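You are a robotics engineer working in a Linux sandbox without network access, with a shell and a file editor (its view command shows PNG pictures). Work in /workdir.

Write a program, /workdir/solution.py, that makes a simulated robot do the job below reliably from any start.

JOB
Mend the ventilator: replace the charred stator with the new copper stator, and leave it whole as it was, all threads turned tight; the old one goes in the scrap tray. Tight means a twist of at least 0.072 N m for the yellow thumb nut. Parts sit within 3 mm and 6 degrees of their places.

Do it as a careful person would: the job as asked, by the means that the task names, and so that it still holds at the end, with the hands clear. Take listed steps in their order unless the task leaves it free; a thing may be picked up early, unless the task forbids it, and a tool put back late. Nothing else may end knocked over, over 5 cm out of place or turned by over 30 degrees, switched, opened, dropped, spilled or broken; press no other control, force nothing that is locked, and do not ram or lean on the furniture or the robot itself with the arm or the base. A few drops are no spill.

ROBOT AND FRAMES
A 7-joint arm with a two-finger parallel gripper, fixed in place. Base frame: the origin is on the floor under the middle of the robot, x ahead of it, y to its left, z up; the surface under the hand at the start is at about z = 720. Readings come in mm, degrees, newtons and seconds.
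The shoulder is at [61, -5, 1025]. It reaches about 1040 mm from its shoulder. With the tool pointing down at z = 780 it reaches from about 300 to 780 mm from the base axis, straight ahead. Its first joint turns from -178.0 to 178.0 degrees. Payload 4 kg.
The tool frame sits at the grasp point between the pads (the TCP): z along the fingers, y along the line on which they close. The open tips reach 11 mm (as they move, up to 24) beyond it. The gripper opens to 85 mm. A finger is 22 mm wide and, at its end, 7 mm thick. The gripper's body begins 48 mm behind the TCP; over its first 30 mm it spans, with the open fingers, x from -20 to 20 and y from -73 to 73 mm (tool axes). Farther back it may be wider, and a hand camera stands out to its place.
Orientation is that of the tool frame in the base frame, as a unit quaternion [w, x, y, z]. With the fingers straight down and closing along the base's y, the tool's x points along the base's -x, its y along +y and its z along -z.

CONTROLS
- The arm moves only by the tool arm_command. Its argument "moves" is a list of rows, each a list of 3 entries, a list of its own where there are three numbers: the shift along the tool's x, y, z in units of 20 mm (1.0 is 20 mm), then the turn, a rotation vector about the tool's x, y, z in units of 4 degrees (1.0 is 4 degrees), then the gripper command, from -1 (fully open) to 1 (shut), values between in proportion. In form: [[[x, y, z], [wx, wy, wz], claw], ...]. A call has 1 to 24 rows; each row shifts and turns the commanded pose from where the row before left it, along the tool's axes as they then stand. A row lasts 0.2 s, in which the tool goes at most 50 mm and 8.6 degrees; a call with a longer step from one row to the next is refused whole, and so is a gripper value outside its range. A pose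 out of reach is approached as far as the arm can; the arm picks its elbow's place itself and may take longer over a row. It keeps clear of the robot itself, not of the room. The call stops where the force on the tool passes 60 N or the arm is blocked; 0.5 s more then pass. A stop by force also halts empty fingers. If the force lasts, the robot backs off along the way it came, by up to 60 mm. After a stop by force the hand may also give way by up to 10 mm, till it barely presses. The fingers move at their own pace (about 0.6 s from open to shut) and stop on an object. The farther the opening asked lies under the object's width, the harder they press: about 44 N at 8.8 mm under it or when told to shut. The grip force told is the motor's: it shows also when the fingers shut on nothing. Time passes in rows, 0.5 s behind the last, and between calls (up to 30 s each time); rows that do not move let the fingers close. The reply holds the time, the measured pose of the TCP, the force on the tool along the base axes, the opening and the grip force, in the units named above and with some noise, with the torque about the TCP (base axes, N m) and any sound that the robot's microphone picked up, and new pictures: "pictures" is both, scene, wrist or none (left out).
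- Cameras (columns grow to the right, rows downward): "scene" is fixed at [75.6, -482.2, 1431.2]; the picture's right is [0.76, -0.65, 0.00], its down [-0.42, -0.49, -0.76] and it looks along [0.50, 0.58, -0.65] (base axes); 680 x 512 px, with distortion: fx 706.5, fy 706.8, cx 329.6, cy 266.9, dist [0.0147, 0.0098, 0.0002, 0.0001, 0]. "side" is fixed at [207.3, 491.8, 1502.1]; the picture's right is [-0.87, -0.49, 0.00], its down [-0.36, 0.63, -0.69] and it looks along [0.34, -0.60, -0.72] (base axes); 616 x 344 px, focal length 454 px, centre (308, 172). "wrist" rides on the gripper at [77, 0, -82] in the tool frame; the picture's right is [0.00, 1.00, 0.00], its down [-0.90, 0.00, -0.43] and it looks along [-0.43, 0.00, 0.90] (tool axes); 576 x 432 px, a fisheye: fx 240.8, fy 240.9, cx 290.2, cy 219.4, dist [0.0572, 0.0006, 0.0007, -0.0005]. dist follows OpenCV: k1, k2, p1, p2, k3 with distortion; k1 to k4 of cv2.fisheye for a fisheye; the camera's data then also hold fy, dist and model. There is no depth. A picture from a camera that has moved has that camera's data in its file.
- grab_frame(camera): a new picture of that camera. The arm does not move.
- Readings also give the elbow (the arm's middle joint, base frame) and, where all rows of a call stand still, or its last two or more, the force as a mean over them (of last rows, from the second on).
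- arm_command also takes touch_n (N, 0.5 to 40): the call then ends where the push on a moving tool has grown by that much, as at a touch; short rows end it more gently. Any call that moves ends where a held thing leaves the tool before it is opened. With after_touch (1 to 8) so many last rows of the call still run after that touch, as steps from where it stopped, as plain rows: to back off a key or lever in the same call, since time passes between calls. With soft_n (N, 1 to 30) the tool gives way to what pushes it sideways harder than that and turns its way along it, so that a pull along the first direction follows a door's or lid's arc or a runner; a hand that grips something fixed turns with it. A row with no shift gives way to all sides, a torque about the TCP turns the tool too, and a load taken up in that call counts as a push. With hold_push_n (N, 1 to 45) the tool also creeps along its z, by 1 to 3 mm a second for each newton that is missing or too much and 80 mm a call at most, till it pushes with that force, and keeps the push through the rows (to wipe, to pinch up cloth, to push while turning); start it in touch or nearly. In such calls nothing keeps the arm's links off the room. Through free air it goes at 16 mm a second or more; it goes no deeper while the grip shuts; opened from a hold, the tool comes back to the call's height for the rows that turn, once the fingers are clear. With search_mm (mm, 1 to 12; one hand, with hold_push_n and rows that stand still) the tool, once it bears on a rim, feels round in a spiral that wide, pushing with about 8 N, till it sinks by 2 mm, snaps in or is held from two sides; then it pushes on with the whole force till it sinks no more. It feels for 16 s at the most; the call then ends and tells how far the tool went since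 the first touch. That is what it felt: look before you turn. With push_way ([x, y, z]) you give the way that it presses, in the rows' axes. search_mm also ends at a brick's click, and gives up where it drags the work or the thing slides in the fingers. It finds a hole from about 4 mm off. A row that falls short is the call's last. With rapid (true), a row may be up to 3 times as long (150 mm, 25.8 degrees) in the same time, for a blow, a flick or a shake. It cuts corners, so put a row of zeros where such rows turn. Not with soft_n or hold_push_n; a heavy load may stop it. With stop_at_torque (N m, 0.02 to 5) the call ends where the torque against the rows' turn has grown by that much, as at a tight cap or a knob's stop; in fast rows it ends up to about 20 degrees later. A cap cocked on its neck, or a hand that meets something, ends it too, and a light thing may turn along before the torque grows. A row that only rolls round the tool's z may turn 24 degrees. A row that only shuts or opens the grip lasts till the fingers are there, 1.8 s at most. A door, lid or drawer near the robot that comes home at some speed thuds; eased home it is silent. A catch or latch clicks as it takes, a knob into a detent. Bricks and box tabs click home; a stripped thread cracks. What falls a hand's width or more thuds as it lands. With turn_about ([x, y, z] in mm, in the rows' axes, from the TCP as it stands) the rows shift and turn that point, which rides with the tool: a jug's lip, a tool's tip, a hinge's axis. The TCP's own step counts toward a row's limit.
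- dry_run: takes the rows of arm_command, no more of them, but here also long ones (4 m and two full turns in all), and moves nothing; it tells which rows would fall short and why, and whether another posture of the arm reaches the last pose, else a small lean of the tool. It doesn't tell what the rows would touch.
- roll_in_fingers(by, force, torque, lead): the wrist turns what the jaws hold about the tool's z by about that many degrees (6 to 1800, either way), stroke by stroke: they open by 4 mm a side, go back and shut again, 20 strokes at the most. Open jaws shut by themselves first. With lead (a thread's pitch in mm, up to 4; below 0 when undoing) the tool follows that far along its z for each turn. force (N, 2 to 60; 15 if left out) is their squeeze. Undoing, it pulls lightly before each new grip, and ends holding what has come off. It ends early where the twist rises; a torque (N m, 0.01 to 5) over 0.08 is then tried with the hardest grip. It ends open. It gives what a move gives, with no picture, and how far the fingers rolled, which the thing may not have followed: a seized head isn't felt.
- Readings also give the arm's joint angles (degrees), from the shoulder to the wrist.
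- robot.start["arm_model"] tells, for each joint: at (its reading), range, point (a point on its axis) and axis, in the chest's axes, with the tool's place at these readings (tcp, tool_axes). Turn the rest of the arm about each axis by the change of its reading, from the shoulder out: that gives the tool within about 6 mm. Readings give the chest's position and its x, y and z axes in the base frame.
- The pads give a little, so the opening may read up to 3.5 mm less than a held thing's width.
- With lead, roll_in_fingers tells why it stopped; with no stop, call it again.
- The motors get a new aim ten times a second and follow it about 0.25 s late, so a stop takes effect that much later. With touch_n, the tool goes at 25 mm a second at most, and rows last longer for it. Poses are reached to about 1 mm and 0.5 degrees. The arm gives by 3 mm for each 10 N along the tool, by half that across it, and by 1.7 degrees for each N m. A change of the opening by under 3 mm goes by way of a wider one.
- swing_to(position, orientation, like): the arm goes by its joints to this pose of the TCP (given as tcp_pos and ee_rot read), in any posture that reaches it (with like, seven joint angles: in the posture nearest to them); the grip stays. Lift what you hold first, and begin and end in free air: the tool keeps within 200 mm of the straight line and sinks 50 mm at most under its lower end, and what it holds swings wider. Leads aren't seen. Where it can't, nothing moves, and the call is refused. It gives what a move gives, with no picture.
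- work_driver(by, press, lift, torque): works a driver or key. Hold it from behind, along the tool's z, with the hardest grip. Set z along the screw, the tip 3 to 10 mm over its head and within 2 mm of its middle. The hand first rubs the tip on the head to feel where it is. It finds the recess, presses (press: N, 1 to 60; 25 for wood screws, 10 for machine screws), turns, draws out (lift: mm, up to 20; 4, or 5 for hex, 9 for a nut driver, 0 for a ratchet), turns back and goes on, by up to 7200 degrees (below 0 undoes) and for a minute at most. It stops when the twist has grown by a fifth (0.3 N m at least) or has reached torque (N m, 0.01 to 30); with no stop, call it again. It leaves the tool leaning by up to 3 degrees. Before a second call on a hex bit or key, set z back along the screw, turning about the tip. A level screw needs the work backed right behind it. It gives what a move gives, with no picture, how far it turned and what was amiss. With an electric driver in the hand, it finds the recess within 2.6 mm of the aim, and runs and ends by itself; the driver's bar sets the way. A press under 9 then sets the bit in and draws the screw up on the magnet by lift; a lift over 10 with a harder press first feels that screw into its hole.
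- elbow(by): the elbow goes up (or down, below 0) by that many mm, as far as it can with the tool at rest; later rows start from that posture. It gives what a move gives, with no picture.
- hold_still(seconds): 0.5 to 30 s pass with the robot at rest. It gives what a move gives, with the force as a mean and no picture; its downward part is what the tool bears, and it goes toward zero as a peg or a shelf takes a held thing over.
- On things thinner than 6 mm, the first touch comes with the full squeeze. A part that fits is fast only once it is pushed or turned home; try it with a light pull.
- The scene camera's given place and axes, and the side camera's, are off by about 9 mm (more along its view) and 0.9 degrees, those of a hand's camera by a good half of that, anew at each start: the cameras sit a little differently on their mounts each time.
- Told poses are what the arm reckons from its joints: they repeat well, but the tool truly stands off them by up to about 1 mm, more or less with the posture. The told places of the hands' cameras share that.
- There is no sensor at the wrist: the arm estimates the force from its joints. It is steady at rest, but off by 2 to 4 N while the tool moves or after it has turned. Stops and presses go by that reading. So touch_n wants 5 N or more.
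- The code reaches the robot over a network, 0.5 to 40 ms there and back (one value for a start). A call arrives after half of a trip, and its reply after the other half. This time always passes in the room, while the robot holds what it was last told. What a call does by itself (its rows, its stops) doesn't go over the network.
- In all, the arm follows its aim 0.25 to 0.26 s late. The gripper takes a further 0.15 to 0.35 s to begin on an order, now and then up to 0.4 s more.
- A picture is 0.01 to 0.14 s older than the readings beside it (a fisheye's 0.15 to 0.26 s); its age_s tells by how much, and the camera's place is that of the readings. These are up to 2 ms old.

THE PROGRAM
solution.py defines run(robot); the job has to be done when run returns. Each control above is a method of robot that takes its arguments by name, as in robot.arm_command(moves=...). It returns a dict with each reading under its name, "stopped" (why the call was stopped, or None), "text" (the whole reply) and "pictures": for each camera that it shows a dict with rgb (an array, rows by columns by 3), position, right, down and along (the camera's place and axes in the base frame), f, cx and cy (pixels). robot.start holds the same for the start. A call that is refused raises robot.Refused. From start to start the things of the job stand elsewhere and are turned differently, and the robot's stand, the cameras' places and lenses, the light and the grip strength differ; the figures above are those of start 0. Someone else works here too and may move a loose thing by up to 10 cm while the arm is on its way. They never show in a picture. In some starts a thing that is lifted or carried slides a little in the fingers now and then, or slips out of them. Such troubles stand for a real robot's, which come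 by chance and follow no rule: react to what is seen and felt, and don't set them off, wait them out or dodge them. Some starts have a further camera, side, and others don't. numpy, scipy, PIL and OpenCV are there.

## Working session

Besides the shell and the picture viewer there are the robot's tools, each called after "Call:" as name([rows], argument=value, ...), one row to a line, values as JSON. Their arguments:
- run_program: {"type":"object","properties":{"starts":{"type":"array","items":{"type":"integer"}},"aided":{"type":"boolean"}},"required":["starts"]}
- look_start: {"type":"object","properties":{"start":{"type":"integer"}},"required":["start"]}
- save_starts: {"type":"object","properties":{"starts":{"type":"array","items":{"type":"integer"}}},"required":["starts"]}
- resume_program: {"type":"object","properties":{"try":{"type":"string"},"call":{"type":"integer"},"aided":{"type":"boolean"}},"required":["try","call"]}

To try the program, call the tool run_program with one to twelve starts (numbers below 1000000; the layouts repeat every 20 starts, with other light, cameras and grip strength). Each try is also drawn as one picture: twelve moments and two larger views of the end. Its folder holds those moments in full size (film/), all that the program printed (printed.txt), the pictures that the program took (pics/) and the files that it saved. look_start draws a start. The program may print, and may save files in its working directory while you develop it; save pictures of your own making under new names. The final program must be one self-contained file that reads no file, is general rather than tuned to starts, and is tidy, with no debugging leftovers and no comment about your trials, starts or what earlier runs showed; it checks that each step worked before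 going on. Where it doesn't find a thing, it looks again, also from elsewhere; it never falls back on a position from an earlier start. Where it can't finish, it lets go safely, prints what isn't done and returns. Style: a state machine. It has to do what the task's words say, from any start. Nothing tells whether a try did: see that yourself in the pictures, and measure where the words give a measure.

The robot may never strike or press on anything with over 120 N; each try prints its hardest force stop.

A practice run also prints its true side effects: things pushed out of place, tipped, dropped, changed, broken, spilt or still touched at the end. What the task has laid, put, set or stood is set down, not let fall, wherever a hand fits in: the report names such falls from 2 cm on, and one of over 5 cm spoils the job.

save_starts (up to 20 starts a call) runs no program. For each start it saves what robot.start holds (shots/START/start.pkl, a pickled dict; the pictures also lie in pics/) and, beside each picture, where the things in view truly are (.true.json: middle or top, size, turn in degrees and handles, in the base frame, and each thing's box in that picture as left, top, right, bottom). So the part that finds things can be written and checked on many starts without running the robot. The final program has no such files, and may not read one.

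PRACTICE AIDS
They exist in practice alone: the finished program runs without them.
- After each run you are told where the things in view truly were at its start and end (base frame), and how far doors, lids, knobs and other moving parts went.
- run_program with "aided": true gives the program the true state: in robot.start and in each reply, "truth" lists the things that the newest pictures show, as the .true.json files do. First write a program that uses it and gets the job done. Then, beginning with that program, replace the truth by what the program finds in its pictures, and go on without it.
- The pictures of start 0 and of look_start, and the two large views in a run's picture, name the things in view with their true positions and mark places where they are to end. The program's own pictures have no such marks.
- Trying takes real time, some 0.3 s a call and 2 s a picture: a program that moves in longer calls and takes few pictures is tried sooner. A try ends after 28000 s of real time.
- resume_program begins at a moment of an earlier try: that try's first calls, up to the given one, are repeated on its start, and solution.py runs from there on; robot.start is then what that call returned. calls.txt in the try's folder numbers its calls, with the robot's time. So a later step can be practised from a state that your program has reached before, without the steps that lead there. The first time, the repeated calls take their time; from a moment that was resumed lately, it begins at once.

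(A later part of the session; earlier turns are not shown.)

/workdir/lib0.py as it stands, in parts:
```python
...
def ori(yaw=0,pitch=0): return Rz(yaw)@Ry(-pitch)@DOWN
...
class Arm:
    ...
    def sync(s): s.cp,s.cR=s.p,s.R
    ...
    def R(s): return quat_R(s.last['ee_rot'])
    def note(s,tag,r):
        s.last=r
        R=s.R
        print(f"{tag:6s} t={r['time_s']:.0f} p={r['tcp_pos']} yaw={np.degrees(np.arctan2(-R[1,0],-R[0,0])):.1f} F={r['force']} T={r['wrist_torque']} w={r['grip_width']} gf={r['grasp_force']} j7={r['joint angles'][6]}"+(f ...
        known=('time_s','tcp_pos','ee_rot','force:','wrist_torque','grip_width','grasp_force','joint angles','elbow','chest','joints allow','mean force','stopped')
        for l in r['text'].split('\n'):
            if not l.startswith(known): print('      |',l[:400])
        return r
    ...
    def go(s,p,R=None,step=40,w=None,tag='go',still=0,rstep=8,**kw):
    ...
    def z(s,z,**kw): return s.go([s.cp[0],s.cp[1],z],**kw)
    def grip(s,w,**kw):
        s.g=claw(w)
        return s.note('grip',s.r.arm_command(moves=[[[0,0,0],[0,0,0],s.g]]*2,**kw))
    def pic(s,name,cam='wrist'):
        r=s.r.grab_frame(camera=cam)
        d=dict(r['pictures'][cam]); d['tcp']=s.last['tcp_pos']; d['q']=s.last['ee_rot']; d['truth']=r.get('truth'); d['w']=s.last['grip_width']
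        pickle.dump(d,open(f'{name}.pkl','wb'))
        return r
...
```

```bash
cd /workdir; cat e13.py; cat e12.py; cat ov.py; cat show.py; for s in 1 3 4 7 10 13 14 18; do echo == $s; grep REL runs/015_start$s/printed.txt | cut -c1-200; done
```

```text
def run(robot):
    a=Arm(robot)
    C=np.array(truth(robot.start,'white nose cap')[0]['centre']); C[2]=0
    print('side' in robot.start['pictures'])
    def where(name):
        r=robot.arm_command(moves=[[[0,0,0],[0,0,0],a.g]],pictures='wrist'); a.last=r
        for t in r['truth']:
            if name in t['name']:
                print('   REL',name,np.round(a.R.T@(np.array(t['centre'])-a.p),1),t['yaw'],t['tilt'],'w',r['grip_width'],'abs',t['centre'],'t',r['time_s']); return np.array(t['centre']),t['yaw']
        print('   REL',name,'unseen'); return None,None
    r=robot.swing_to(position=list(C+[0,0,990]),orientation=[0,0.7071,-0.7071,0],like=[0,20,0,85,0,75,-90]); a.note('swing',r); a.sync()
    for k,(dx,dy,yaw,z) in enumerate([(0,-90,90,990),(0,150,90,950),(-30,100,180,950),(-30,-100,180,950),(-20,-30,-90,950)]):
        if k==4: a.go(C+[dx,dy,z],ori(225))
        a.go(C+[dx,dy,z],ori(yaw),still=2); a.pic(f'sv{k}')
    a.go(C+[0,0,900],ori(180),w=40,still=2); a.pic('cap0'); where('cap')
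    a.z(873); a.grip(0); where('cap'); a.z(900,step=8); where('cap')
    a.go(C+[-110,-110,900]); where('cap'); a.z(765); where('cap'); a.z(740,touch_n=5,step=3); a.grip(40); a.z(800,still=2); a.pic('cap1'); where('cap'); a.z(900)
    a.go(C+[0,0,900],ori(90),w=42,still=2); a.pic('imp0'); a.z(862); a.grip(0); where('impeller'); a.z(900,step=8); where('impeller')
    a.go(C+[-40,-190,900]); where('impeller'); a.z(780); where('impeller'); a.z(745,touch_n=5,step=3); a.grip(45); a.z(820,still=2); a.pic('imp1'); where('impeller'); a.z(900)
    a.go(C+[0,0,900],ori(135),w=40,still=2); a.pic('col0'); a.z(839.5); a.grip(0); where('collar'); a.z(890,step=10); where('collar')
    a.go(C+[-110,-50,890]); where('collar'); a.z(765); where('collar'); a.z(738,touch_n=5,step=3); a.grip(40); a.z(800,still=2); a.pic('col1'); where('collar'); a.z(900)
    a.go(C+[0,150,950],ori(180),w=85)
    S,y=where('copper')
    if S is None: return
    a.go([S[0],S[1],850],still=2); a.pic('st0'); S,y=where('copper'); y=(y-135)%90+135
    a.go([S[0],S[1],800],ori(y),still=2); a.pic('st1'); a.z(752); a.grip(0); where('copper'); a.z(800,step=10); where('copper'); a.z(920); where('copper'); a.pic('st2')
    a.go(C+[0,0,920],ori(180)); where('copper'); a.go([S[0],S[1],920],ori(y)); where('copper'); a.z(775); where('copper'); a.z(745,touch_n=6,step=3); a.grip(85); a.z(900)
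    a.go(C+[-30,-100,950],ori(180),still=2); a.pic('end')
def strokes(a,off,d,k,wg,wo,hold_last=False):
    n=int(np.ceil(abs(d)/23.9)); Z=[0,0,0]
    rows=[]
    for i in range(k):
        rows+=[[Z,Z,claw(wg)]]+[[Z,[0,0,-d/n/4],claw(wg)]]*n
        if not(hold_last and i==k-1): rows+=[[Z,Z,claw(wo)]]+[[Z,[0,0,d/n/4],claw(wo)]]*n
    r=a.r.arm_command(moves=rows,turn_about=[off,0,0],rapid=True); a.g=rows[-1][2]
    a.note('strk',r)
    if r['stopped']: a.sync()
    elif hold_last:
        P=a.cp+off*a.cR[:,0]; a.cR=Rz(d)@a.cR; a.cp=P-off*a.cR[:,0]
def run(robot):
    a=Arm(robot); C=np.array([500.,15,0])
    for i,(N,y0,park) in enumerate([(C+[-23,23,0],135,C+[-150,-30,0]),(C+[23,-23,0],-45,C+[-150,10,0])]):
        n=Nut(a,N,off=6)
        a.z(880); a.go(*n.pose(y0-15,880),w=21); a.go(*n.pose(y0-15,822),step=15,still=1)
        strokes(a,6,30,2,8,20); print(n.true())
        n.off=7.5; a.go(*n.pose(y0-27,822))
        for k in range(6):
            strokes(a,7.5,54,3,10,20)
            if k in(0,5): print(n.true())
        n.off=4; a.z(828); a.go(*n.pose(y0-47,828))
        for k in range(5):
            strokes(a,4,94,2,10,20)
            if k in(0,4): print(n.true())
        for k in range(8):
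            strokes(a,4,94,1,9,20,True); z0=a.p[2]
            a.z(830.5,tag='pull')
            if a.p[2]-z0>1.5: break
            a.z(828); n.grip(20); n.turn(-94,st=23.9,rapid=True)
        print(n.true())
        a.z(880,still=2); a.pic(f'nut{i}_held')
        a.go(park+[0,0,880],ori(y0)); a.z(765); a.z(740,touch_n=5,step=3); a.grip(24); a.z(800,still=2); a.pic(f'nut{i}_parked'); a.z(880)
    a.go(C+[0,0,880],ori(-45),w=36,still=2); a.pic('br0'); a.z(828,still=2,step=15); a.grip(0); a.pic('br1')
    for z in (831,836,850,870,900): a.z(z,step=10)
    a.z(905,still=2);a.tr('bridge','rotor'); a.pic('br2')
    a.go(C+[-100,-190,905],ori(0)); a.z(775); a.z(750,touch_n=5,step=3); a.grip(40); a.z(820,still=2); a.tr('bridge'); a.pic('br3'); a.z(900)
    a.go(C+[0,0,900],ori(0),w=20,still=2); a.pic('ro0'); a.z(850,still=2,step=15); a.grip(0); a.pic('ro1')
    for z in (853,860,880,910): a.z(z,step=10)
    a.z(915,still=2); a.tr('rotor'); a.pic('ro2')
    a.go(C+[120,130,915]); a.z(855,still=2); a.pic('ro3'); a.z(815,touch_n=5,step=3); a.tr('rotor'); a.grip(24); a.z(880,still=2); a.tr('rotor'); a.pic('ro4')
    a.go(C+[0,0,880],ori(0),w=76,still=2); a.pic('st0'); a.z(792,still=2,step=20); a.grip(0); a.pic('st1')
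    for z in (795,805,820,840): a.z(z,step=10)
    a.z(850,still=2); a.pic('st2'); a.tr('stator')
    a.go(C+[140,-230,850],still=2); a.pic('st3'); a.z(770); a.z(745,touch_n=6,step=3); a.grip(72); a.z(850,still=2); a.tr('stator'); a.pic('st4')
    a.go(C+[0,0,850],w=85,still=2); a.pic('base0')
    a.go(C+[-40,0,810],ori(0,25),w=85,still=2); a.pic('base1')
    a.go(C+[0,0,900],ori(0),w=85,still=2)
from vis0 import *
def circ(c,r,z,n=48):
    a=np.linspace(0,2*np.pi,n+1); return np.stack([c[0]+r*np.cos(a),c[1]+r*np.sin(a),np.full(n+1,z)],1)
def rect(c,hx,hy,z,yaw=0):
    a=np.radians(yaw); R=np.array([[np.cos(a),-np.sin(a)],[np.sin(a),np.cos(a)]])
    q=np.array([[-hx,-hy],[hx,-hy],[hx,hy],[-hx,hy],[-hx,-hy]],float)
    q=np.concatenate([np.linspace(q[i],q[i+1],8) for i in range(4)])@R.T+np.array(c[:2])
    return np.c_[q,np.full(len(q),z)]
def draw(v,curves,centre,half=60,sc=6,gam=0.7):
    u=np.round(v.px(np.array(centre,float))).astype(int); x0,y0=u[0]-half,u[1]-half
    im=np.pad(v.rgb,((200,200),(200,200),(0,0)))[y0+200:y0+200+2*half,x0+200:x0+200+2*half]
    im=(255*(im/255.)**gam).astype(np.uint8)
    im=cv2.resize(im,None,fx=sc,fy=sc,interpolation=cv2.INTER_CUBIC)
    for c in curves:
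        q=((v.px(c)-[x0,y0]+0.5)*sc-0.5)
        for p in q[::1]: cv2.circle(im,tuple(np.round(p*16).astype(int)),12,(255,0,60),-1,cv2.LINE_AA,4)
    return im
def save(ims,cols,f='v/a.png'):
    while len(ims)%cols: ims.append(np.zeros_like(ims[0]))
    cv2.imwrite(f,np.vstack([np.hstack(ims[i:i+cols]) for i in range(0,len(ims),cols)])[:,:,::-1])
import sys,pickle,cv2,numpy as np
# usage: show.py out cols scale x0,y0,x1,y1 files...
out,cols,sc=sys.argv[1],int(sys.argv[2]),float(sys.argv[3]); x0,y0,x1,y1=map(int,sys.argv[4].split(','))
ims=[]
for f in sys.argv[5:]:
    im=pickle.load(open(f,'rb'))['rgb'] if f.endswith('pkl') else cv2.imread(f)[:,:,::-1]
    im=np.ascontiguousarray(im[y0:y1,x0:x1]); 
    import os
    if os.environ.get('ROT'): im=np.ascontiguousarray(im[::-1,::-1])
    if os.environ.get('GAM'): im=(255*(im/255.)**float(os.environ['GAM'])).astype(np.uint8)
    im=cv2.resize(im,None,fx=sc,fy=sc,interpolation=cv2.INTER_CUBIC if sc>1 else cv2.INTER_AREA)
    cv2.putText(im,'/'.join(f.split('/')[1:])[-30:],(4,14),0,0.45,(255,255,0),1)
    ims.append(im)
H=max(i.shape[0] for i in ims); W=max(i.shape[1] for i in ims)
ims=[np.pad(i,((0,H-i.shape[0]),(0,W-i.shape[1]),(0,0))) for i in ims]
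while len(ims)%cols: ims.append(np.zeros_like(ims[0]))
cv2.imwrite(out,np.vstack([np.hstack(ims[i:i+cols]) for i in range(0,len(ims),cols)])[:,:,::-1])
== 1
   REL cap [ 0.2 -0.4 42.4] -90.0 0 w 40.1 abs [450.0, 65.0, 857.0] t 29.8
   REL cap [ 0.2  0.5 15.9] -90.0 0 w 22.8 abs [450.0, 64.0, 857.0] t 32.6
   REL cap [ 0.3 -0.2 16.7] -90.0 0 w 22.8 abs [450.0, 65.0, 883.0] t 34.7
   REL cap [ 0.4  0.2 16.7] -90.0 0 w 22.8 abs [340.0, -45.0, 883.0] t 36.8
   REL cap [-0.3  0.4 16.8] -90.0 0 w 22.8 abs [339.0, -46.0, 748.0] t 38.9
   REL cap [ 0.9  1.5 69.9] -90.0 0 w 40.1 abs [340.0, -46.0, 730.0] t 44.5
   REL impeller [12.5 -1.1 27.2] -89.0 1 w 30.0 abs [450.0, 54.0, 835.0] t 51.8
   REL impeller [12.2 -0.6 26.6] -89.0 1 w 30.0 abs [449.0, 54.0, 873.0] t 54.1
   REL impeller [12.9 -0.6 27. ] -89.0 1 w 30.0 abs [410.0, -137.0, 873.0] t 56.6
   REL impeller [12.4 -0.4 27.6] -89.0 1 w 30.0 abs [410.0, -137.0, 753.0] t 58.4
   REL impeller [11.9 -0.9 88.5] -89.0 0 w 44.9 abs [411.0, -137.0, 731.0] t 64.7
   REL collar [ 0.1 -0.3 20.6] -90.0 2 w 24.0 abs [450.0, 65.0, 819.0] t 70.8
   REL collar [ 0.4 -0.6 20.6] -90.0 2 w 24.0 abs [451.0, 65.0, 870.0] t 73.3
   REL collar [ 0.1  0.4 20.2] -90.0 2 w 24.0 abs [340.0, 14.0, 870.0] t 75.3
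   REL collar [-0.2 -0.4 21.4] -90.0 2 w 24.0 abs [340.0, 15.0, 744.0] t 77.4
   REL collar [ 0.2 -0.  75.7] -90.0 0 w 40.1 abs [340.0, 15.0, 724.0] t 83.1
   REL copper [ 83.9 -91.4 210.6] -83.0 0 w 85.2 abs [534.0, 306.0, 739.0] t 88.2
   REL copper [  0.2  -0.4 110.4] -83.0 0 w 85.2 abs [534.0, 306.0, 739.0] t 90.7
   REL copper [ 0.1 -0.2 12.1] -83.0 0 w 58.1 abs [534.0, 306.0, 739.0] t 95.5
   REL copper [ 0.5  0.2 12.5] -83.0 0 w 58.1 abs [534.0, 306.0, 787.0] t 97.8
   REL copper [-0.2 -0.3 12.2] -83.0 0 w 58.1 abs [533.0, 307.0, 907.0] t 99.7
   REL copper [ 0.7  0.4 11.7] -90.0 0 w 58.1 abs [450.0, 65.0, 908.0] t 102.5
   REL copper [ 0.6  0.3 12. ] -83.0 0 w 58.1 abs [534.0, 306.0, 907.0] t 105.3
   REL copper [ 0.7 -0.2 11.9] -83.0 0 w 58.1 abs [534.0, 306.0, 762.0] t 107.3
== 3
   REL cap [-1.8  0.2 43. ] -90.0 0 w 40.0 abs [500.0, 115.0, 857.0] t 30.3
   REL cap [-0.9  0.5 15.3] -90.0 0 w 22.7 abs [500.0, 115.0, 857.0] t 33.0
   REL cap [-1.2 -0.1 15.6] -90.0 0 w 22.7 abs [500.0, 115.0, 884.0] t 35.1
   REL cap [-0.5  0.5 16.1] -90.0 0 w 22.7 abs [390.0, 5.0, 883.0] t 37.1
   REL cap [-1.   0.1 15.9] -90.0 0 w 22.7 abs [390.0, 6.0, 748.0] t 39.1
   REL cap [-1.1  0.1 69.9] -90.0 0 w 39.7 abs [390.0, 6.0, 730.0] t 44.8
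   REL impeller [10.8  0.1 27.9] -90.0 0 w 30.1 abs [500.0, 104.0, 834.0] t 52.7
   REL impeller [10.7  1.7 65.1] -92.0 1 w 0.0 abs [499.0, 104.0, 834.0] t 55.1
   REL impeller [-178.3  -37.5   66.7] -92.0 1 w 0.0 abs [499.0, 104.0, 834.0] t 57.3
   REL impeller [-178.7  -38.2  -53.9] -92.0 1 w 0.0 abs [499.0, 104.0, 834.0] t 59.2
   REL impeller [-178.6  -37.7  -13.5] -92.0 1 w 44.8 abs [499.0, 104.0, 834.0] t 65.7
   REL collar [-0.6  1.4 35.9] -90.0 2 w 30.4 abs [500.0, 115.0, 819.0] t 71.6
   REL collar [-1.4  2.7 77.4] -90.0 0 w 0.0 abs [500.0, 115.0, 818.0] t 74.5
   REL collar [  42.1 -112.8   72.3] -90.0 0 w 0.0 abs [500.0, 115.0, 818.0] t 76.5
   REL collar [  43.1 -113.1  -51.8] -90.0 0 w 0.0 abs [500.0, 115.0, 818.0] t 78.6
   REL collar [  42.9 -113.   -17.2] -90.0 0 w 40.0 abs [500.0, 115.0, 818.0] t 84.4
   REL copper [  68.7 -104.3  210.7] 47.0 0 w 84.8 abs [568.0, 369.0, 739.0] t 88.0
   REL copper [  0.3  -0.5 110.9] 47.0 0 w 84.8 abs [568.0, 369.0, 739.0] t 90.4
   REL copper [-0.4  0.1 13.2] 47.0 0 w 57.9 abs [568.0, 369.0, 739.0] t 96.0
   REL copper [-0.7  0.4 12.9] 47.0 0 w 57.9 abs [567.0, 369.0, 787.0] t 98.3
   REL copper [-0.5  0.1 12.8] 47.0 0 w 57.9 abs [567.0, 369.0, 907.0] t 100.1
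   REL copper [-0.4 -0.1 13.1] 90.0 0 w 57.9 abs [499.0, 115.0, 907.0] t 102.8
   REL copper [-1.  -0.2 13.4] 47.0 0 w 57.9 abs [567.0, 370.0, 906.0] t 105.4
   REL copper [-0.3  0.  13. ] 47.0 0 w 57.9 abs [568.0, 369.0, 762.0] t 107.5
== 4
   REL cap [-0.5 -0.5 42.3] -90.0 0 w 40.4 abs [450.0, 65.0, 857.0] t 29.8
   REL cap [-0.3 -0.1 15.5] -90.0 0 w 22.8 abs [450.0, 65.0, 857.0] t 32.8
   REL cap [-0.  -0.3 15.5] -90.0 0 w 22.8 abs [450.0, 65.0, 884.0] t 34.8
   REL cap [-0.2  0.1 16.2] -90.0 0 w 22.8 abs [340.0, -45.0, 884.0] t 37.0
   REL cap [-0.1  0.  15.7] -90.0 0 w 22.8 abs [340.0, -45.0, 749.0] t 39.1
   REL cap [ 0.2 -0.4 69.5] -90.0 0 w 39.6 abs [340.0, -45.0, 730.0] t 44.7
   REL impeller [10.8 -0.2 26.4] -90.0 0 w 30.0 abs [450.0, 54.0, 835.0] t 52.2
   REL impeller [10.4 -0.2 26.6] -90.0 0 w 30.0 abs [449.0, 55.0, 873.0] t 54.5
   REL impeller [10.8  0.1 27.1] -90.0 0 w 30.0 abs [410.0, -136.0, 872.0] t 57.0
   REL impeller [10.2 -0.3 26.5] -90.0 0 w 30.0 abs [410.0, -135.0, 753.0] t 58.8
   REL impeller [ 9.8  0.1 88.8] -90.0 0 w 44.8 abs [410.0, -135.0, 731.0] t 64.6
   REL collar [-0.9 -0.2 21.4] -90.0 2 w 24.0 abs [450.0, 65.0, 819.0] t 71.0
   REL collar [-0.7 -0.1 21.8] -90.0 2 w 24.0 abs [450.0, 65.0, 869.0] t 73.4
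   REL collar [-1.   0.  21.2] -90.0 2 w 24.0 abs [340.0, 15.0, 869.0] t 75.5
   REL collar [-1.   0.4 21.1] -90.0 2 w 24.0 abs [340.0, 15.0, 745.0] t 77.5
   REL collar [-1.3 -0.9 76.3] -90.0 0 w 39.6 abs [340.0, 16.0, 724.0] t 83.1
   REL copper [109.3 -78.  211.5] 173.0 0 w 84.8 abs [559.0, 292.0, 739.0] t 86.7
   REL copper [  0.2  -0.4 111.4] 173.0 0 w 84.8 abs [559.0, 292.0, 739.0] t 89.4
   REL copper [ 0.4  0.2 13.1] 173.0 0 w 58.0 abs [559.0, 292.0, 739.0] t 94.2
   REL copper [ 0.5  0.  13.1] 173.0 0 w 58.0 abs [559.0, 292.0, 787.0] t 96.4
   REL copper [ 0.8  0.4 13.6] 173.0 0 w 58.0 abs [559.0, 291.0, 907.0] t 98.4
   REL copper [-0.4  0.1 13.2] -180.0 0 w 58.0 abs [449.0, 64.0, 907.0] t 101.1
   REL copper [ 0.4  0.4 13.5] 173.0 0 w 58.0 abs [558.0, 291.0, 907.0] t 103.9
   REL copper [-0.  -0.  13.2] 173.0 0 w 58.0 abs [558.0, 292.0, 762.0] t 106.1
== 7
   REL cap [-0.3 -0.4 43.3] -90.0 0 w 40.3 abs [450.0, 15.0, 857.0] t 29.2
   REL cap [ 0.4 -0.  15.8] -90.0 0 w 22.7 abs [450.0, 15.0, 857.0] t 32.0
   REL cap [-0.1  0.7 15.9] -90.0 0 w 22.7 abs [450.0, 14.0, 884.0] t 34.0
   REL cap [ 0.2 -0.  16.3] -90.0 0 w 22.7 abs [340.0, -95.0, 884.0] t 36.2
   REL cap [ 0.6 -0.1 16.7] -90.0 0 w 22.7 abs [340.0, -95.0, 749.0] t 38.2
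   REL cap [ 0.3  0.1 69.6] -90.0 0 w 40.0 abs [340.0, -95.0, 730.0] t 43.8
   REL impeller [10.9  0.3 26.4] -90.0 0 w 30.0 abs [449.0, 4.0, 835.0] t 50.9
   REL impeller [10.1  0.1 26.2] -90.0 0 w 30.0 abs [449.0, 5.0, 873.0] t 53.2
   REL impeller [10.8  0.2 26.4] -90.0 0 w 30.0 abs [410.0, -186.0, 873.0] t 55.4
   REL impeller [10.  -0.  27.1] -90.0 0 w 30.0 abs [410.0, -185.0, 752.0] t 57.2
   REL impeller [10.8  0.2 88.8] -90.0 0 w 44.8 abs [410.0, -186.0, 731.0] t 63.0
   REL collar [ 0.1  0.2 21.4] -90.0 0 w 24.1 abs [450.0, 15.0, 818.0] t 69.0
   REL collar [ 0.3  0.8 21.1] -90.0 0 w 24.1 abs [450.0, 14.0, 869.0] t 71.4
   REL collar [-0.1  0.2 20.9] -90.0 0 w 24.1 abs [340.0, -35.0, 869.0] t 73.4
   REL collar [ 0.1 -0.3 21.3] -90.0 0 w 24.1 abs [340.0, -35.0, 744.0] t 75.4
   REL collar [ 0.5 -0.3 75.8] -90.0 0 w 40.0 abs [340.0, -35.0, 724.0] t 80.8
   REL copper [160.8 -95.4 209.4] -132.0 0 w 85.1 abs [610.0, 260.0, 739.0] t 85.9
   REL copper [ 1.000e-01 -5.000e-01  1.098e+02] -132.0 0 w 85.1 abs [610.0, 260.0, 739.0] t 88.7
   REL copper [-0.  -0.2 12.3] -132.0 0 w 58.0 abs [610.0, 260.0, 739.0] t 94.5
   REL copper [-0.7  0.6 12.6] -132.0 0 w 58.0 abs [609.0, 260.0, 787.0] t 96.7
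   REL copper [-0.5  0.2 12.1] -132.0 0 w 58.0 abs [610.0, 260.0, 907.0] t 98.7
   REL copper [-1.3 -0.2 12.2] -90.0 0 w 58.0 abs [449.0, 15.0, 907.0] t 101.7
   REL copper [-0.1  0.4 12.6] -132.0 0 w 58.0 abs [610.0, 260.0, 907.0] t 104.8
   REL copper [-0.2 -0.1 11.7] -132.0 0 w 58.0 abs [610.0, 260.0, 763.0] t 106.8
== 10
   REL cap [-0.5 -1.  43.6] -90.0 0 w 40.3 abs [550.0, 115.0, 857.0] t 29.6
   REL cap [-0.5  0.3 16.3] -90.0 0 w 22.7 abs [550.0, 114.0, 857.0] t 32.6
   REL cap [-0.3 -0.3 17.3] -90.0 0 w 22.7 abs [550.0, 114.0, 883.0] t 34.6
   REL cap [-0.5 -0.3 16.8] -90.0 0 w 22.7 abs [439.0, 5.0, 884.0] t 36.7
   REL cap [-0.6  0.7 16.5] -90.0 1 w 22.7 abs [439.0, 4.0, 749.0] t 38.7
   REL cap [-0.6  0.6 69.7] -90.0 0 w 39.6 abs [439.0, 4.0, 730.0] t 44.4
   REL impeller [ 9.7 -0.5 26.4] -90.0 0 w 29.9 abs [550.0, 105.0, 835.0] t 51.7
   REL impeller [ 9.8 -0.4 26.3] -90.0 0 w 29.9 abs [550.0, 105.0, 873.0] t 53.9
   REL impeller [10.1  0.5 26.8] -90.0 0 w 29.9 abs [509.0, -85.0, 873.0] t 56.2
   REL impeller [10.1 -0.  26.6] -90.0 0 w 29.9 abs [510.0, -85.0, 753.0] t 58.0
   REL impeller [10.1 -1.  89. ] -90.0 0 w 44.6 abs [510.0, -85.0, 731.0] t 64.2
   REL collar [ 0.9  0.3 21. ] -90.0 1 w 24.1 abs [550.0, 114.0, 819.0] t 70.4
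   REL collar [ 0.3 -0.1 21.7] -90.0 1 w 24.1 abs [550.0, 115.0, 869.0] t 72.8
   REL collar [ 0.1  0.4 21.1] -90.0 1 w 24.1 abs [439.0, 65.0, 869.0] t 74.9
   REL collar [ 0.   0.5 21.5] -90.0 1 w 24.1 abs [439.0, 65.0, 744.0] t 76.9
   REL collar [ 0.2 -0.  76.2] -90.0 0 w 39.6 abs [440.0, 65.0, 724.0] t 82.4
   REL copper [ -8.4 -53.9 211.7] 148.0 0 w 85.0 abs [542.0, 319.0, 739.0] t 87.4
   REL copper [ -0.8  -0.3 111.5] 148.0 0 w 85.0 abs [542.0, 319.0, 739.0] t 89.7
   REL copper [-0.9  0.5 13.1] 148.0 0 w 58.0 abs [542.0, 319.0, 739.0] t 95.0
   REL copper [-0.5  0.3 13.4] 148.0 0 w 58.0 abs [542.0, 319.0, 787.0] t 97.2
   REL copper [-0.8  0.  12.6] 148.0 0 w 58.0 abs [542.0, 320.0, 907.0] t 99.0
   REL copper [-0.5  0.1 12.9] 180.0 0 w 58.0 abs [550.0, 115.0, 907.0] t 101.7
   REL copper [-0.1  0.1 12.9] 148.0 0 w 58.0 abs [542.0, 319.0, 907.0] t 104.3
   REL copper [-1.  -0.1 13.4] 148.0 0 w 58.0 abs [542.0, 320.0, 762.0] t 106.3
== 13
   REL cap [-0.8 -1.1 43.6] -90.0 0 w 40.3 abs [600.0, 65.0, 857.0] t 29.6
   REL cap [-0.7  0.3 16.2] -90.0 0 w 22.7 abs [600.0, 64.0, 857.0] t 32.4
   REL cap [-0.4  0.1 17. ] -90.0 0 w 22.7 abs [600.0, 64.0, 883.0] t 34.5
   REL cap [-0.7 -0.3 16.8] -90.0 0 w 22.7 abs [490.0, -46.0, 883.0] t 36.5
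   REL cap [-0.9  0.2 16.4] -90.0 0 w 22.7 abs [490.0, -46.0, 748.0] t 38.6
   REL cap [-1.3  0.4 69.5] -90.0 0 w 40.0 abs [490.0, -46.0, 730.0] t 44.4
   REL impeller [ 9.2  0.5 27.2] -90.0 0 w 30.1 abs [600.0, 55.0, 835.0] t 51.7
   REL impeller [ 9.7  0.1 26.6] -90.0 0 w 30.1 abs [600.0, 55.0, 873.0] t 54.0
   REL impeller [ 9.3  0.4 27.7] -90.0 0 w 30.1 abs [560.0, -135.0, 872.0] t 56.2
   REL impeller [ 6.5 -0.6 30.2] -91.0 18 w 30.1 abs [562.0, -134.0, 752.0] t 58.1
   REL impeller [12.3  2.4 76.2] -100.0 23 w 44.8 abs [561.0, -141.0, 744.0] t 62.9
   REL collar [-0.1  0.  21.1] -90.0 1 w 24.0 abs [600.0, 65.0, 819.0] t 69.0
   REL collar [-0.2  0.2 21.1] -90.0 1 w 24.0 abs [599.0, 65.0, 869.0] t 71.5
   REL collar [ 1.   0.  21.3] -90.0 1 w 24.0 abs [490.0, 14.0, 869.0] t 73.7
   REL collar [-0.2  0.2 22. ] -90.0 1 w 24.0 abs [489.0, 14.0, 744.0] t 75.8
   REL collar [ 0.5 -0.7 76.2] -90.0 0 w 40.0 abs [490.0, 14.0, 724.0] t 81.4
   REL copper [  9.  295.2 211.8] -122.0 0 w 84.8 abs [608.0, -81.0, 739.0] t 85.2
   REL copper [  1.   -0.2 111.3] -122.0 0 w 84.8 abs [608.0, -81.0, 739.0] t 88.5
   REL copper [-4.4 -3.4 35.1] -123.0 6 w 51.8 abs [612.0, -80.0, 741.0] t 97.7
   REL copper [-2.8  9.9 60.9] -119.0 0 w 0.0 abs [600.0, -88.0, 739.0] t 100.0
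   REL copper [ -2.3   9.5 181.7] -119.0 0 w 0.0 abs [600.0, -88.0, 739.0] t 103.3
   REL copper [  0.8 153.3 180.8] -119.0 0 w 0.0 abs [600.0, -88.0, 739.0] t 105.5
   REL copper [ -2.3   9.9 180.7] -119.0 0 w 0.0 abs [600.0, -88.0, 739.0] t 107.5
   REL copper [-3.1 10.  36.9] -119.0 0 w 0.0 abs [600.0, -88.0, 739.0] t 109.6
== 14
   REL cap [-0.6 -1.  42.4] -90.0 0 w 40.4 abs [450.0, 15.0, 857.0] t 28.9
   REL cap [-0.7 -0.1 15.2] -90.0 0 w 22.8 abs [450.0, 15.0, 857.0] t 31.6
   REL cap [-0.6 -0.3 15.5] -90.0 0 w 22.8 abs [450.0, 15.0, 884.0] t 33.7
   REL cap [-0.1  0.2 15.3] -90.0 0 w 22.8 abs [341.0, -96.0, 885.0] t 35.7
   REL cap [-0.4 -0.4 15.8] -90.0 0 w 22.8 abs [340.0, -96.0, 749.0] t 37.8
   REL cap [-0.6 -1.2 70.1] -90.0 0 w 40.0 abs [340.0, -96.0, 730.0] t 43.5
   REL impeller [10.7 -0.2 27.4] -90.0 0 w 30.0 abs [450.0, 4.0, 835.0] t 50.6
   REL impeller [10.6  0.4 28. ] -90.0 0 w 30.0 abs [450.0, 4.0, 872.0] t 52.9
   REL impeller [10.2 -0.4 27.9] -90.0 0 w 30.0 abs [410.0, -186.0, 872.0] t 55.2
   REL impeller [10.7 -0.4 28. ] -90.0 0 w 30.0 abs [410.0, -186.0, 752.0] t 57.0
   REL impeller [10.2 -0.5 89.2] -90.0 0 w 44.9 abs [410.0, -186.0, 731.0] t 62.8
   REL collar [-0.4  0.1 20.4] -90.0 0 w 24.0 abs [450.0, 15.0, 819.0] t 69.3
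   REL collar [-0.1 -0.1 20.8] -90.0 0 w 24.0 abs [450.0, 15.0, 869.0] t 71.8
   REL collar [ 0.2 -0.6 20.9] -90.0 0 w 24.0 abs [341.0, -35.0, 869.0] t 73.8
   REL collar [ 0.   0.4 21.3] -90.0 0 w 24.0 abs [340.0, -35.0, 744.0] t 75.8
   REL collar [-0.  -0.2 75.9] -90.0 0 w 40.0 abs [340.0, -35.0, 724.0] t 81.4
   REL copper [-73.9  25.5 209.8] -147.0 0 w 85.2 abs [377.0, 140.0, 739.0] t 85.1
   REL copper [1.000e-01 2.000e-01 1.103e+02] -147.0 0 w 85.2 abs [377.0, 140.0, 739.0] t 87.5
   REL copper [ 0.1 -0.2 12.4] -147.0 0 w 58.0 abs [377.0, 140.0, 739.0] t 93.3
   REL copper [ 0.4  0.  12.3] -147.0 0 w 58.0 abs [377.0, 140.0, 787.0] t 95.5
   REL copper [ 0.8 -0.3 12.9] -147.0 0 w 58.0 abs [377.0, 141.0, 906.0] t 97.4
   REL copper [ 0.2  0.3 12.6] 180.0 0 w 58.0 abs [450.0, 15.0, 907.0] t 99.6
   REL copper [ 0.2  0.2 12.5] -147.0 0 w 58.0 abs [377.0, 140.0, 906.0] t 101.8
   REL copper [ 0.1  0.  14.5] -147.0 0 w 58.0 abs [377.0, 140.0, 760.0] t 103.8
== 18
   REL cap [-1.  -0.2 42.5] -90.0 0 w 40.0 abs [500.0, -35.0, 857.0] t 21.2
   REL cap [-0.9  0.2 15.1] -90.0 0 w 22.7 abs [500.0, -35.0, 857.0] t 24.0
   REL cap [-0.3  0.2 14.9] -90.0 0 w 22.7 abs [500.0, -35.0, 884.0] t 26.1
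   REL cap [-0.5 -0.2 15. ] -90.0 0 w 22.7 abs [390.0, -145.0, 884.0] t 28.1
   REL cap [-0.8  0.1 15.9] -90.0 0 w 22.7 abs [390.0, -145.0, 748.0] t 30.2
   REL cap [-1.3  0.6 70. ] -90.0 0 w 39.5 abs [390.0, -146.0, 730.0] t 36.0
   REL impeller [10.9 -1.  27.3] -90.0 0 w 30.0 abs [501.0, -46.0, 835.0] t 43.3
   REL impeller [10.7 -0.9 27.5] -90.0 0 w 30.0 abs [501.0, -46.0, 872.0] t 45.6
   REL impeller [10.7 -0.2 26.9] -90.0 0 w 30.0 abs [460.0, -236.0, 873.0] t 47.8
   REL impeller [11.2 -0.6 27.1] -90.0 0 w 30.0 abs [461.0, -236.0, 753.0] t 49.7
   REL impeller [11.3 -0.9 89.1] -90.0 0 w 44.8 abs [461.0, -236.0, 731.0] t 55.6
   REL collar [-1.  -0.5 20.7] -90.0 2 w 24.1 abs [500.0, -34.0, 819.0] t 61.9
   REL collar [-0.6 -0.8 21.1] -90.0 2 w 24.1 abs [501.0, -34.0, 869.0] t 64.3
   REL collar [-0.1 -0.6 21. ] -90.0 2 w 24.1 abs [391.0, -84.0, 869.0] t 66.6
   REL collar [-0.2 -0.7 21.4] -90.0 2 w 24.1 abs [391.0, -84.0, 744.0] t 68.7
   REL collar [-1.  -0.2 76. ] -90.0 0 w 40.0 abs [390.0, -84.0, 724.0] t 74.1
   REL copper [-40.  -30.4 210.2] -110.0 0 w 85.1 abs [459.0, 144.0, 739.0] t 79.2
   REL copper [ 1.000e-01 -5.000e-01  1.109e+02] -110.0 0 w 85.1 abs [459.0, 144.0, 739.0] t 81.5
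   REL copper [ 0.3 -0.9 12.6] -110.0 0 w 58.0 abs [459.0, 144.0, 739.0] t 86.8
   REL copper [ 0.2 -1.  12.4] -110.0 0 w 58.0 abs [459.0, 144.0, 787.0] t 89.1
   REL copper [ 0.6 -0.9 12.6] -110.0 0 w 58.0 abs [460.0, 144.0, 907.0] t 90.9
   REL copper [ 1.   0.2 12.2] -90.0 0 w 58.0 abs [501.0, -36.0, 907.0] t 93.2
   REL copper [ 0.1 -0.5 12.3] -110.0 0 w 58.0 abs [459.0, 144.0, 907.0] t 97.0
   REL copper [ 0.3 -0.5 12.3] -110.0 0 w 58.0 abs [459.0, 144.0, 763.0] t 99.1
```

```bash
cd /workdir; grep -n -A12 "REL impeller \[10.8  0.1 27.9" runs/015_start3/printed.txt | cut -c1-220; echo; grep -n -B2 -A6 "12.4\]" runs/015_start14/printed.txt | tail -5 | cut -c1-200; ls runs/015_start3 runs/015_start3/pics | head -60; python3 show.py v/a.png 3 0.8 0,0,576,432 runs/015_start3/sv{0,1,2,3,4}.pkl runs/015_start3/imp0.pkl
```

```text
29:   REL impeller [10.8  0.1 27.9] -90.0 0 w 30.1 abs [500.0, 104.0, 834.0] t 52.7
30-go     t=54 p=[500.3, 114.6, 899.5] yaw=89.8 F=[-0.6, 2.4, -1.0] T=[-0.23, -0.36, -0.23] w=0.0 gf=32.7 j7=-103.9 STOP=stopped in row 5: the held thing left the tool; the commanded pose is now the measured one
31-   REL impeller [10.7  1.7 65.1] -92.0 1 w 0.0 abs [499.0, 104.0, 834.0] t 55.1
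32-go     t=57 p=[460.5, -74.8, 900.4] yaw=89.8 F=[-2.0, 1.9, -1.1] T=[-0.29, -0.5, -0.22] w=0.0 gf=32.8 j7=-76.4
33-   REL impeller [-178.3  -37.5   66.7] -92.0 1 w 0.0 abs [499.0, 104.0, 834.0] t 57.3
34-go     t=58 p=[461.1, -74.6, 779.5] yaw=89.8 F=[-0.7, 1.3, -0.5] T=[-0.19, -0.54, -0.2] w=0.0 gf=32.2 j7=-76.1
35-   REL impeller [-178.7  -38.2  -53.9] -92.0 1 w 0.0 abs [499.0, 104.0, 834.0] t 59.2
36-go     t=62 p=[460.8, -75.1, 745.2] yaw=89.8 F=[-0.9, -1.2, -0.9] T=[0.16, -0.18, 0.0] w=0.0 gf=32.5 j7=-75.4
37-grip   t=64 p=[460.6, -75.1, 745.2] yaw=89.8 F=[-0.6, -0.9, -1.3] T=[0.08, -0.09, -0.05] w=44.8 gf=0.2 j7=-75.4
38-go     t=65 p=[461.2, -74.5, 820.2] yaw=89.8 F=[-2.3, -1.7, -1.7] T=[0.29, -0.37, -0.02] w=44.8 gf=0.0 j7=-75.8
39-   REL impeller [-178.6  -37.7  -13.5] -92.0 1 w 44.8 abs [499.0, 104.0, 834.0] t 65.7
40-go     t=67 p=[460.8, -75.0, 900.8] yaw=89.9 F=[-2.0, -0.4, -1.0] T=[-0.13, -0.27, 0.03] w=44.8 gf=0.1 j7=-76.5
41-go     t=69 p=[501.0, 115.8, 900.4] yaw=135.2 F=[-0.6, -1.1, 1.0] T=[0.04, 0.23, -0.02] w=39.7 gf=0.2 j7=-64.3

65-   REL copper [ 0.4  0.  12.3] -147.0 0 w 58.0 abs [377.0, 140.0, 787.0] t 95.5
66-go     t=97 p=[376.2, 140.1, 918.9] yaw=-147.1 F=[-0.4, 1.3, -4.4] T=[-0.19, 0.04, 0.08] w=58.0 gf=30.7 j7=-10.0
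67-   REL copper [ 0.8 -0.3 12.9] -147.0 0 w 58.0 abs [377.0, 141.0, 906.0] t 97.4
68-go     t=99 p=[449.9, 15.1, 919.2] yaw=179.8 F=[0.7, 2.1, -5.1] T=[-0.39, 0.18, 0.03] w=58.0 gf=30.3 j7=-16.5
69-   REL copper [ 0.2  0.3 12.6] 180.0 0 w 58.0 abs [450.0, 15.0, 907.0] t 99.6
runs/015_start3:
calls.txt
cap0.pkl
cap1.pkl
col0.pkl
col1.pkl
end.pkl
film
film.png
imp0.pkl
imp1.pkl
pics
printed.txt
solution.py
st0.pkl
st1.pkl
st2.pkl
sv0.pkl
sv1.pkl
sv2.pkl
sv3.pkl
sv4.pkl

runs/015_start3/pics:
000_scene.json
000_scene.png
000_side.json
000_side.png
000_wrist.json
000_wrist.png
004_wrist.json
004_wrist.png
006_wrist.json
006_wrist.png
009_wrist.json
009_wrist.png
011_wrist.json
011_wrist.png
015_wrist.json
015_wrist.png
017_wrist.json
017_wrist.png
018_wrist.json
018_wrist.png
022_wrist.json
022_wrist.png
024_wrist.json
024_wrist.png
026_wrist.json
026_wrist.png
029_wrist.json
029_wrist.png
034_wrist.json
034_wrist.png
035_wrist.json
035_wrist.png
039_wrist.json
039_wrist.png
042_wrist.json
042_wrist.png
```

View /workdir/v/a.png

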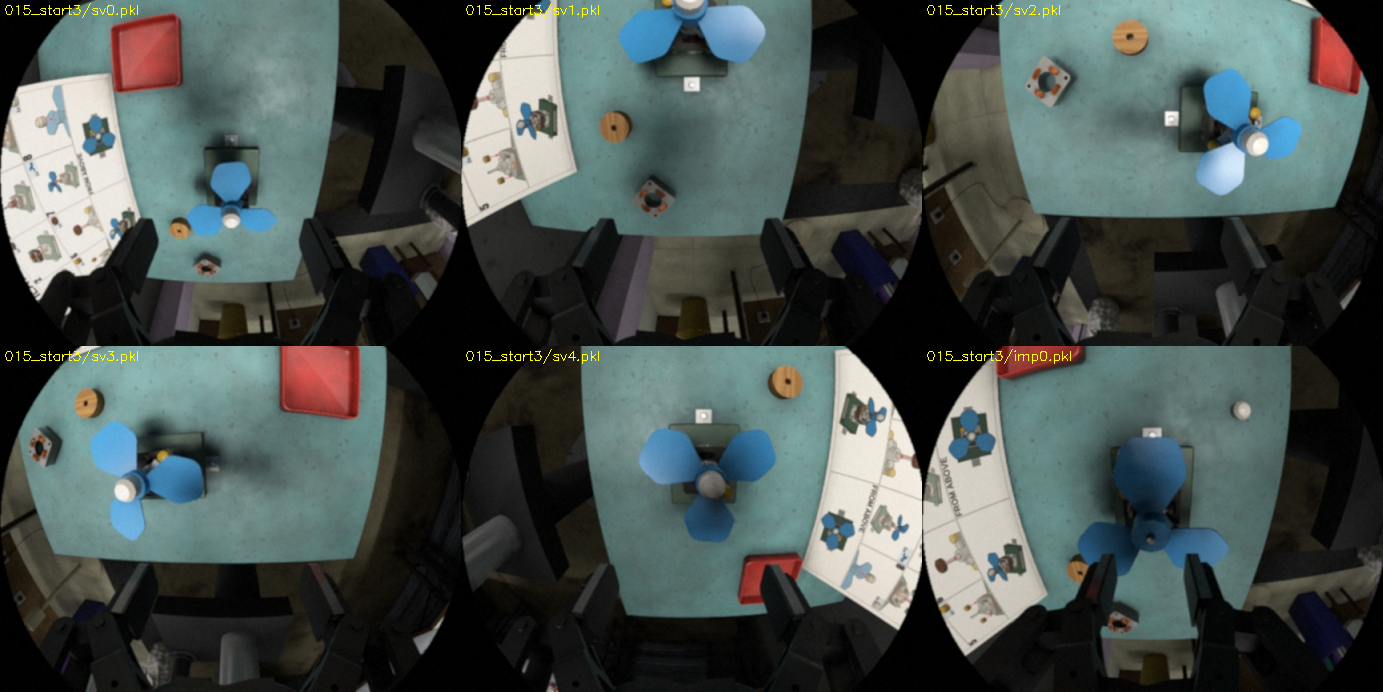

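View /workdir/start0/pics/000_scene.png

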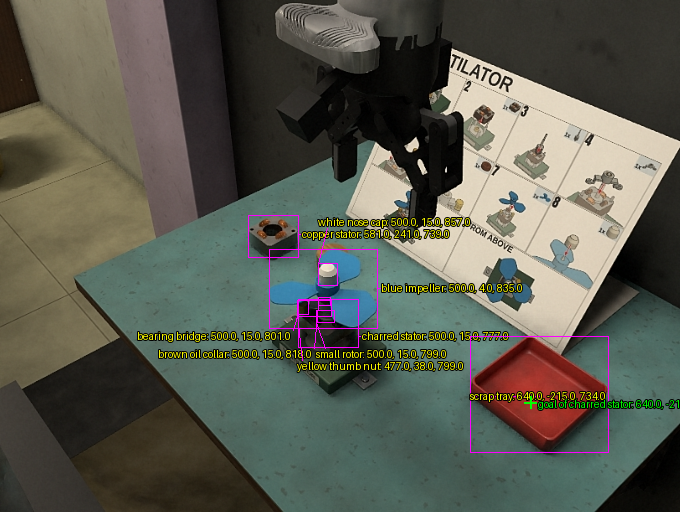

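```bash
cd /workdir; ls runs/014_start0/*.pkl | xargs -n1 basename | tr '\n' ' '; GAM=0.7 python3 show.py v/a.png 4 1.5 170,130,400,400 runs/014_start0/{base0,base1,st0,st1,st2,ro0,ro1,ro2,ro3,ro4,br0,br2}.pkl
```

```text
base0.pkl base1.pkl br0.pkl br1.pkl br2.pkl br3.pkl nut0_held.pkl nut0_parked.pkl nut1_held.pkl nut1_parked.pkl ro0.pkl ro1.pkl ro2.pkl ro3.pkl ro4.pkl st0.pkl st1.pkl st2.pkl st3.pkl st4.pkl 
```

View /workdir/v/a.png

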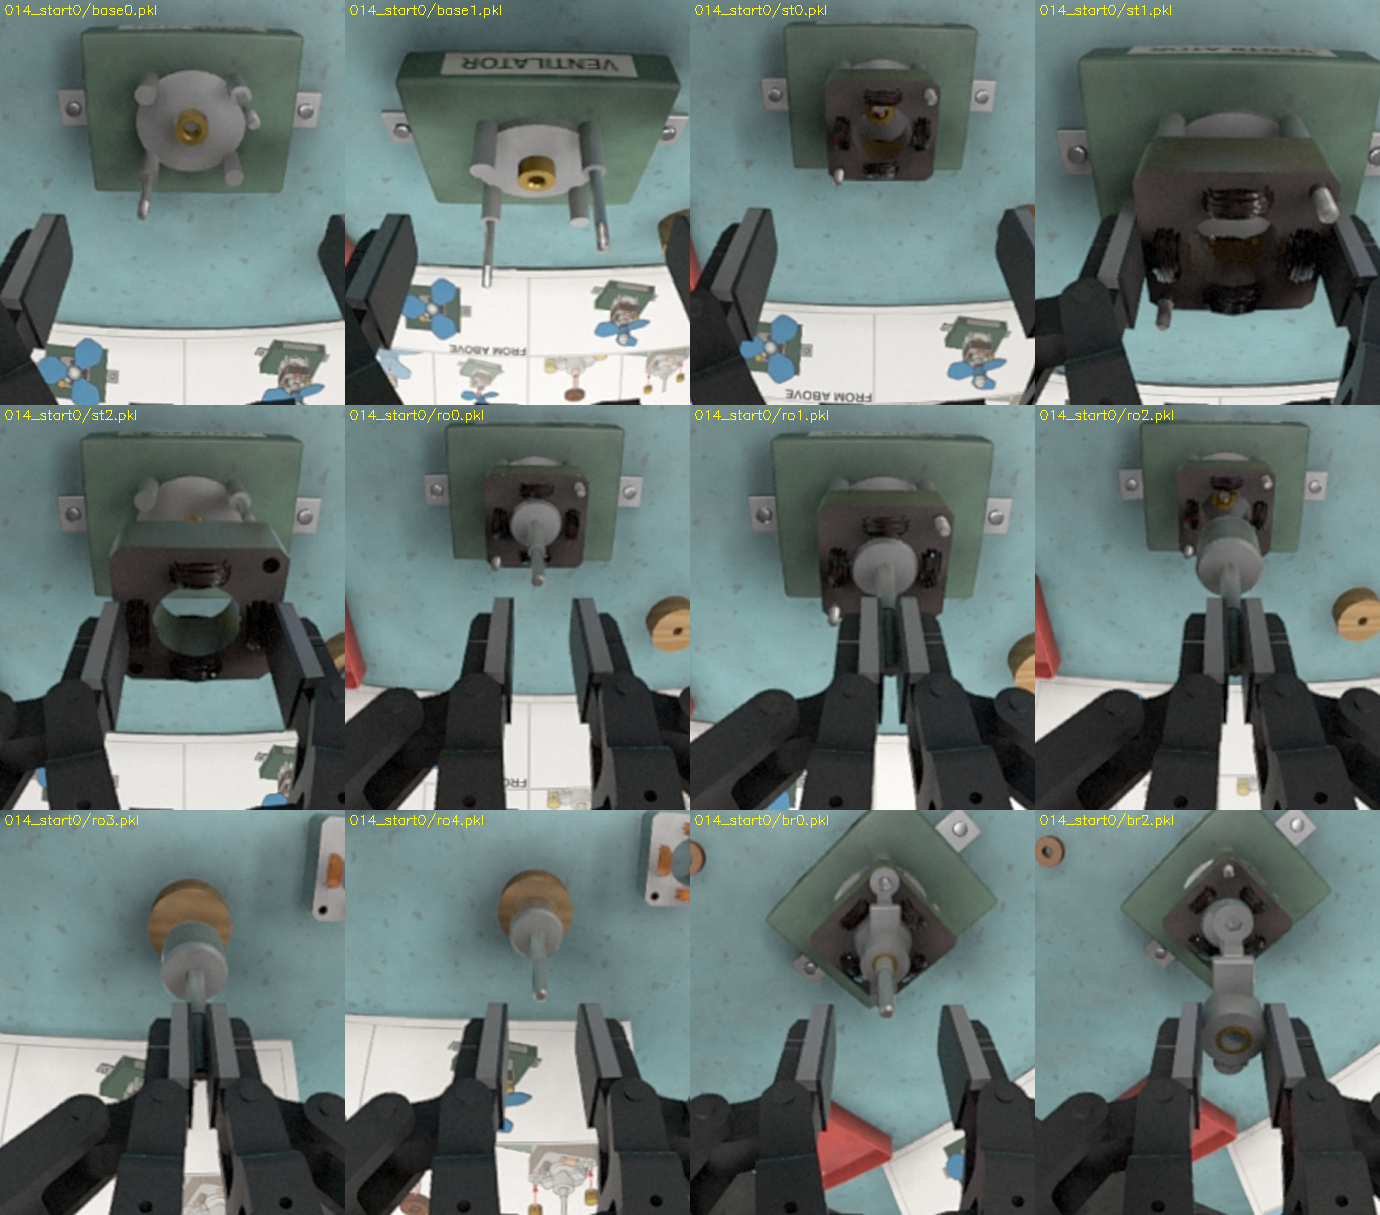

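```bash
cd /workdir; cat > e14.py <<'EOF'
def run(robot):
    a=Arm(robot); C=np.array([500.,15,0]); log=[]
    import builtins,io,contextlib
    def say(*x): log.append(' '.join(str(i) for i in x))
    def rel(name):
        r=robot.arm_command(moves=[[[0,0,0],[0,0,0],a.g]],pictures='wrist'); a.last=r
        for t in r['truth']:
            if name in t['name']: say('  rel',name,np.round(a.R.T@(np.array(t['centre'])-a.p),1),t['centre'],t['yaw'],t['tilt'])
    def trial(name,ztop,zend,yaw,offs,step=3,tn=6):
        for dx,dy,dyaw in offs:
            a.go(C+[dx,dy,ztop+6],ori(yaw+dyaw),still=1); a.z(ztop)
            r=a.z(zend,touch_n=tn,step=step)
            say(name,(dx,dy,dyaw),'->',np.round(a.p-C,1),'F',r['force'],'w',r['grip_width'])
            a.z(ztop+6,step=10)
    with open('detail.txt','w') as f, contextlib.redirect_stdout(f):
        r=robot.swing_to(position=list(C+[0,0,950]),orientation=[0,0.7071,-0.7071,0],like=[0,20,0,85,0,75,-90]); a.note('swing',r); a.sync()
        a.go([581,241,850],ori(91),w=85,still=2); a.pic('cs0'); a.z(752); a.grip(0); a.z(860); a.go(C+[0,0,860],ori(90),still=2); a.pic('cs1'); rel('copper')
        trial('stator',842,785,90,[(0,0,0),(1,0,0),(0,1.5,0),(2,0,0),(0,0,2),(0,0,4),(-3,0,0)])
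        rel('copper')
        a.go(C+[0,0,842],ori(90)); a.z(785,touch_n=6,step=3); a.grip(76); a.z(880,still=2); rel('copper'); a.pic('cs2')
        a.go(C+[120,130,880],w=20,still=2); a.pic('r0'); a.z(836); a.grip(0); a.z(915,step=15); a.go(C+[0,0,915],still=2); rel('rotor'); a.pic('r1')
        trial('rotor',885,843,90,[(0,0,0),(1,0,0),(0,1.5,0),(2,0,0),(-3,0,0)])
        rel('rotor')
        a.go(C+[0,0,885]); a.z(843,touch_n=6,step=3); a.grip(20); a.z(900,still=2); rel('rotor'); a.pic('r2')
        a.go([399,-176,900],ori(180),w=36); a.z(810,still=2); a.pic('b0'); rel('bridge'); a.z(760); a.grip(0); a.z(905); a.go(C+[0,0,905],ori(135),still=2); rel('bridge'); a.pic('b1')
        trial('bridge',885,820,135,[(0,0,0),(1,0,0),(0,1.5,0),(2,0,0),(0,0,2),(0,0,4),(-3,0,0)])
        rel('bridge')
        a.go(C+[0,0,885],ori(135)); a.z(820,touch_n=6,step=3); a.grip(36); a.z(900,still=2); rel('bridge'); a.pic('b2')
    print('\n'.join(log))
EOF
cat lib0.py e14.py > solution.py
```

```text
(no output)
```

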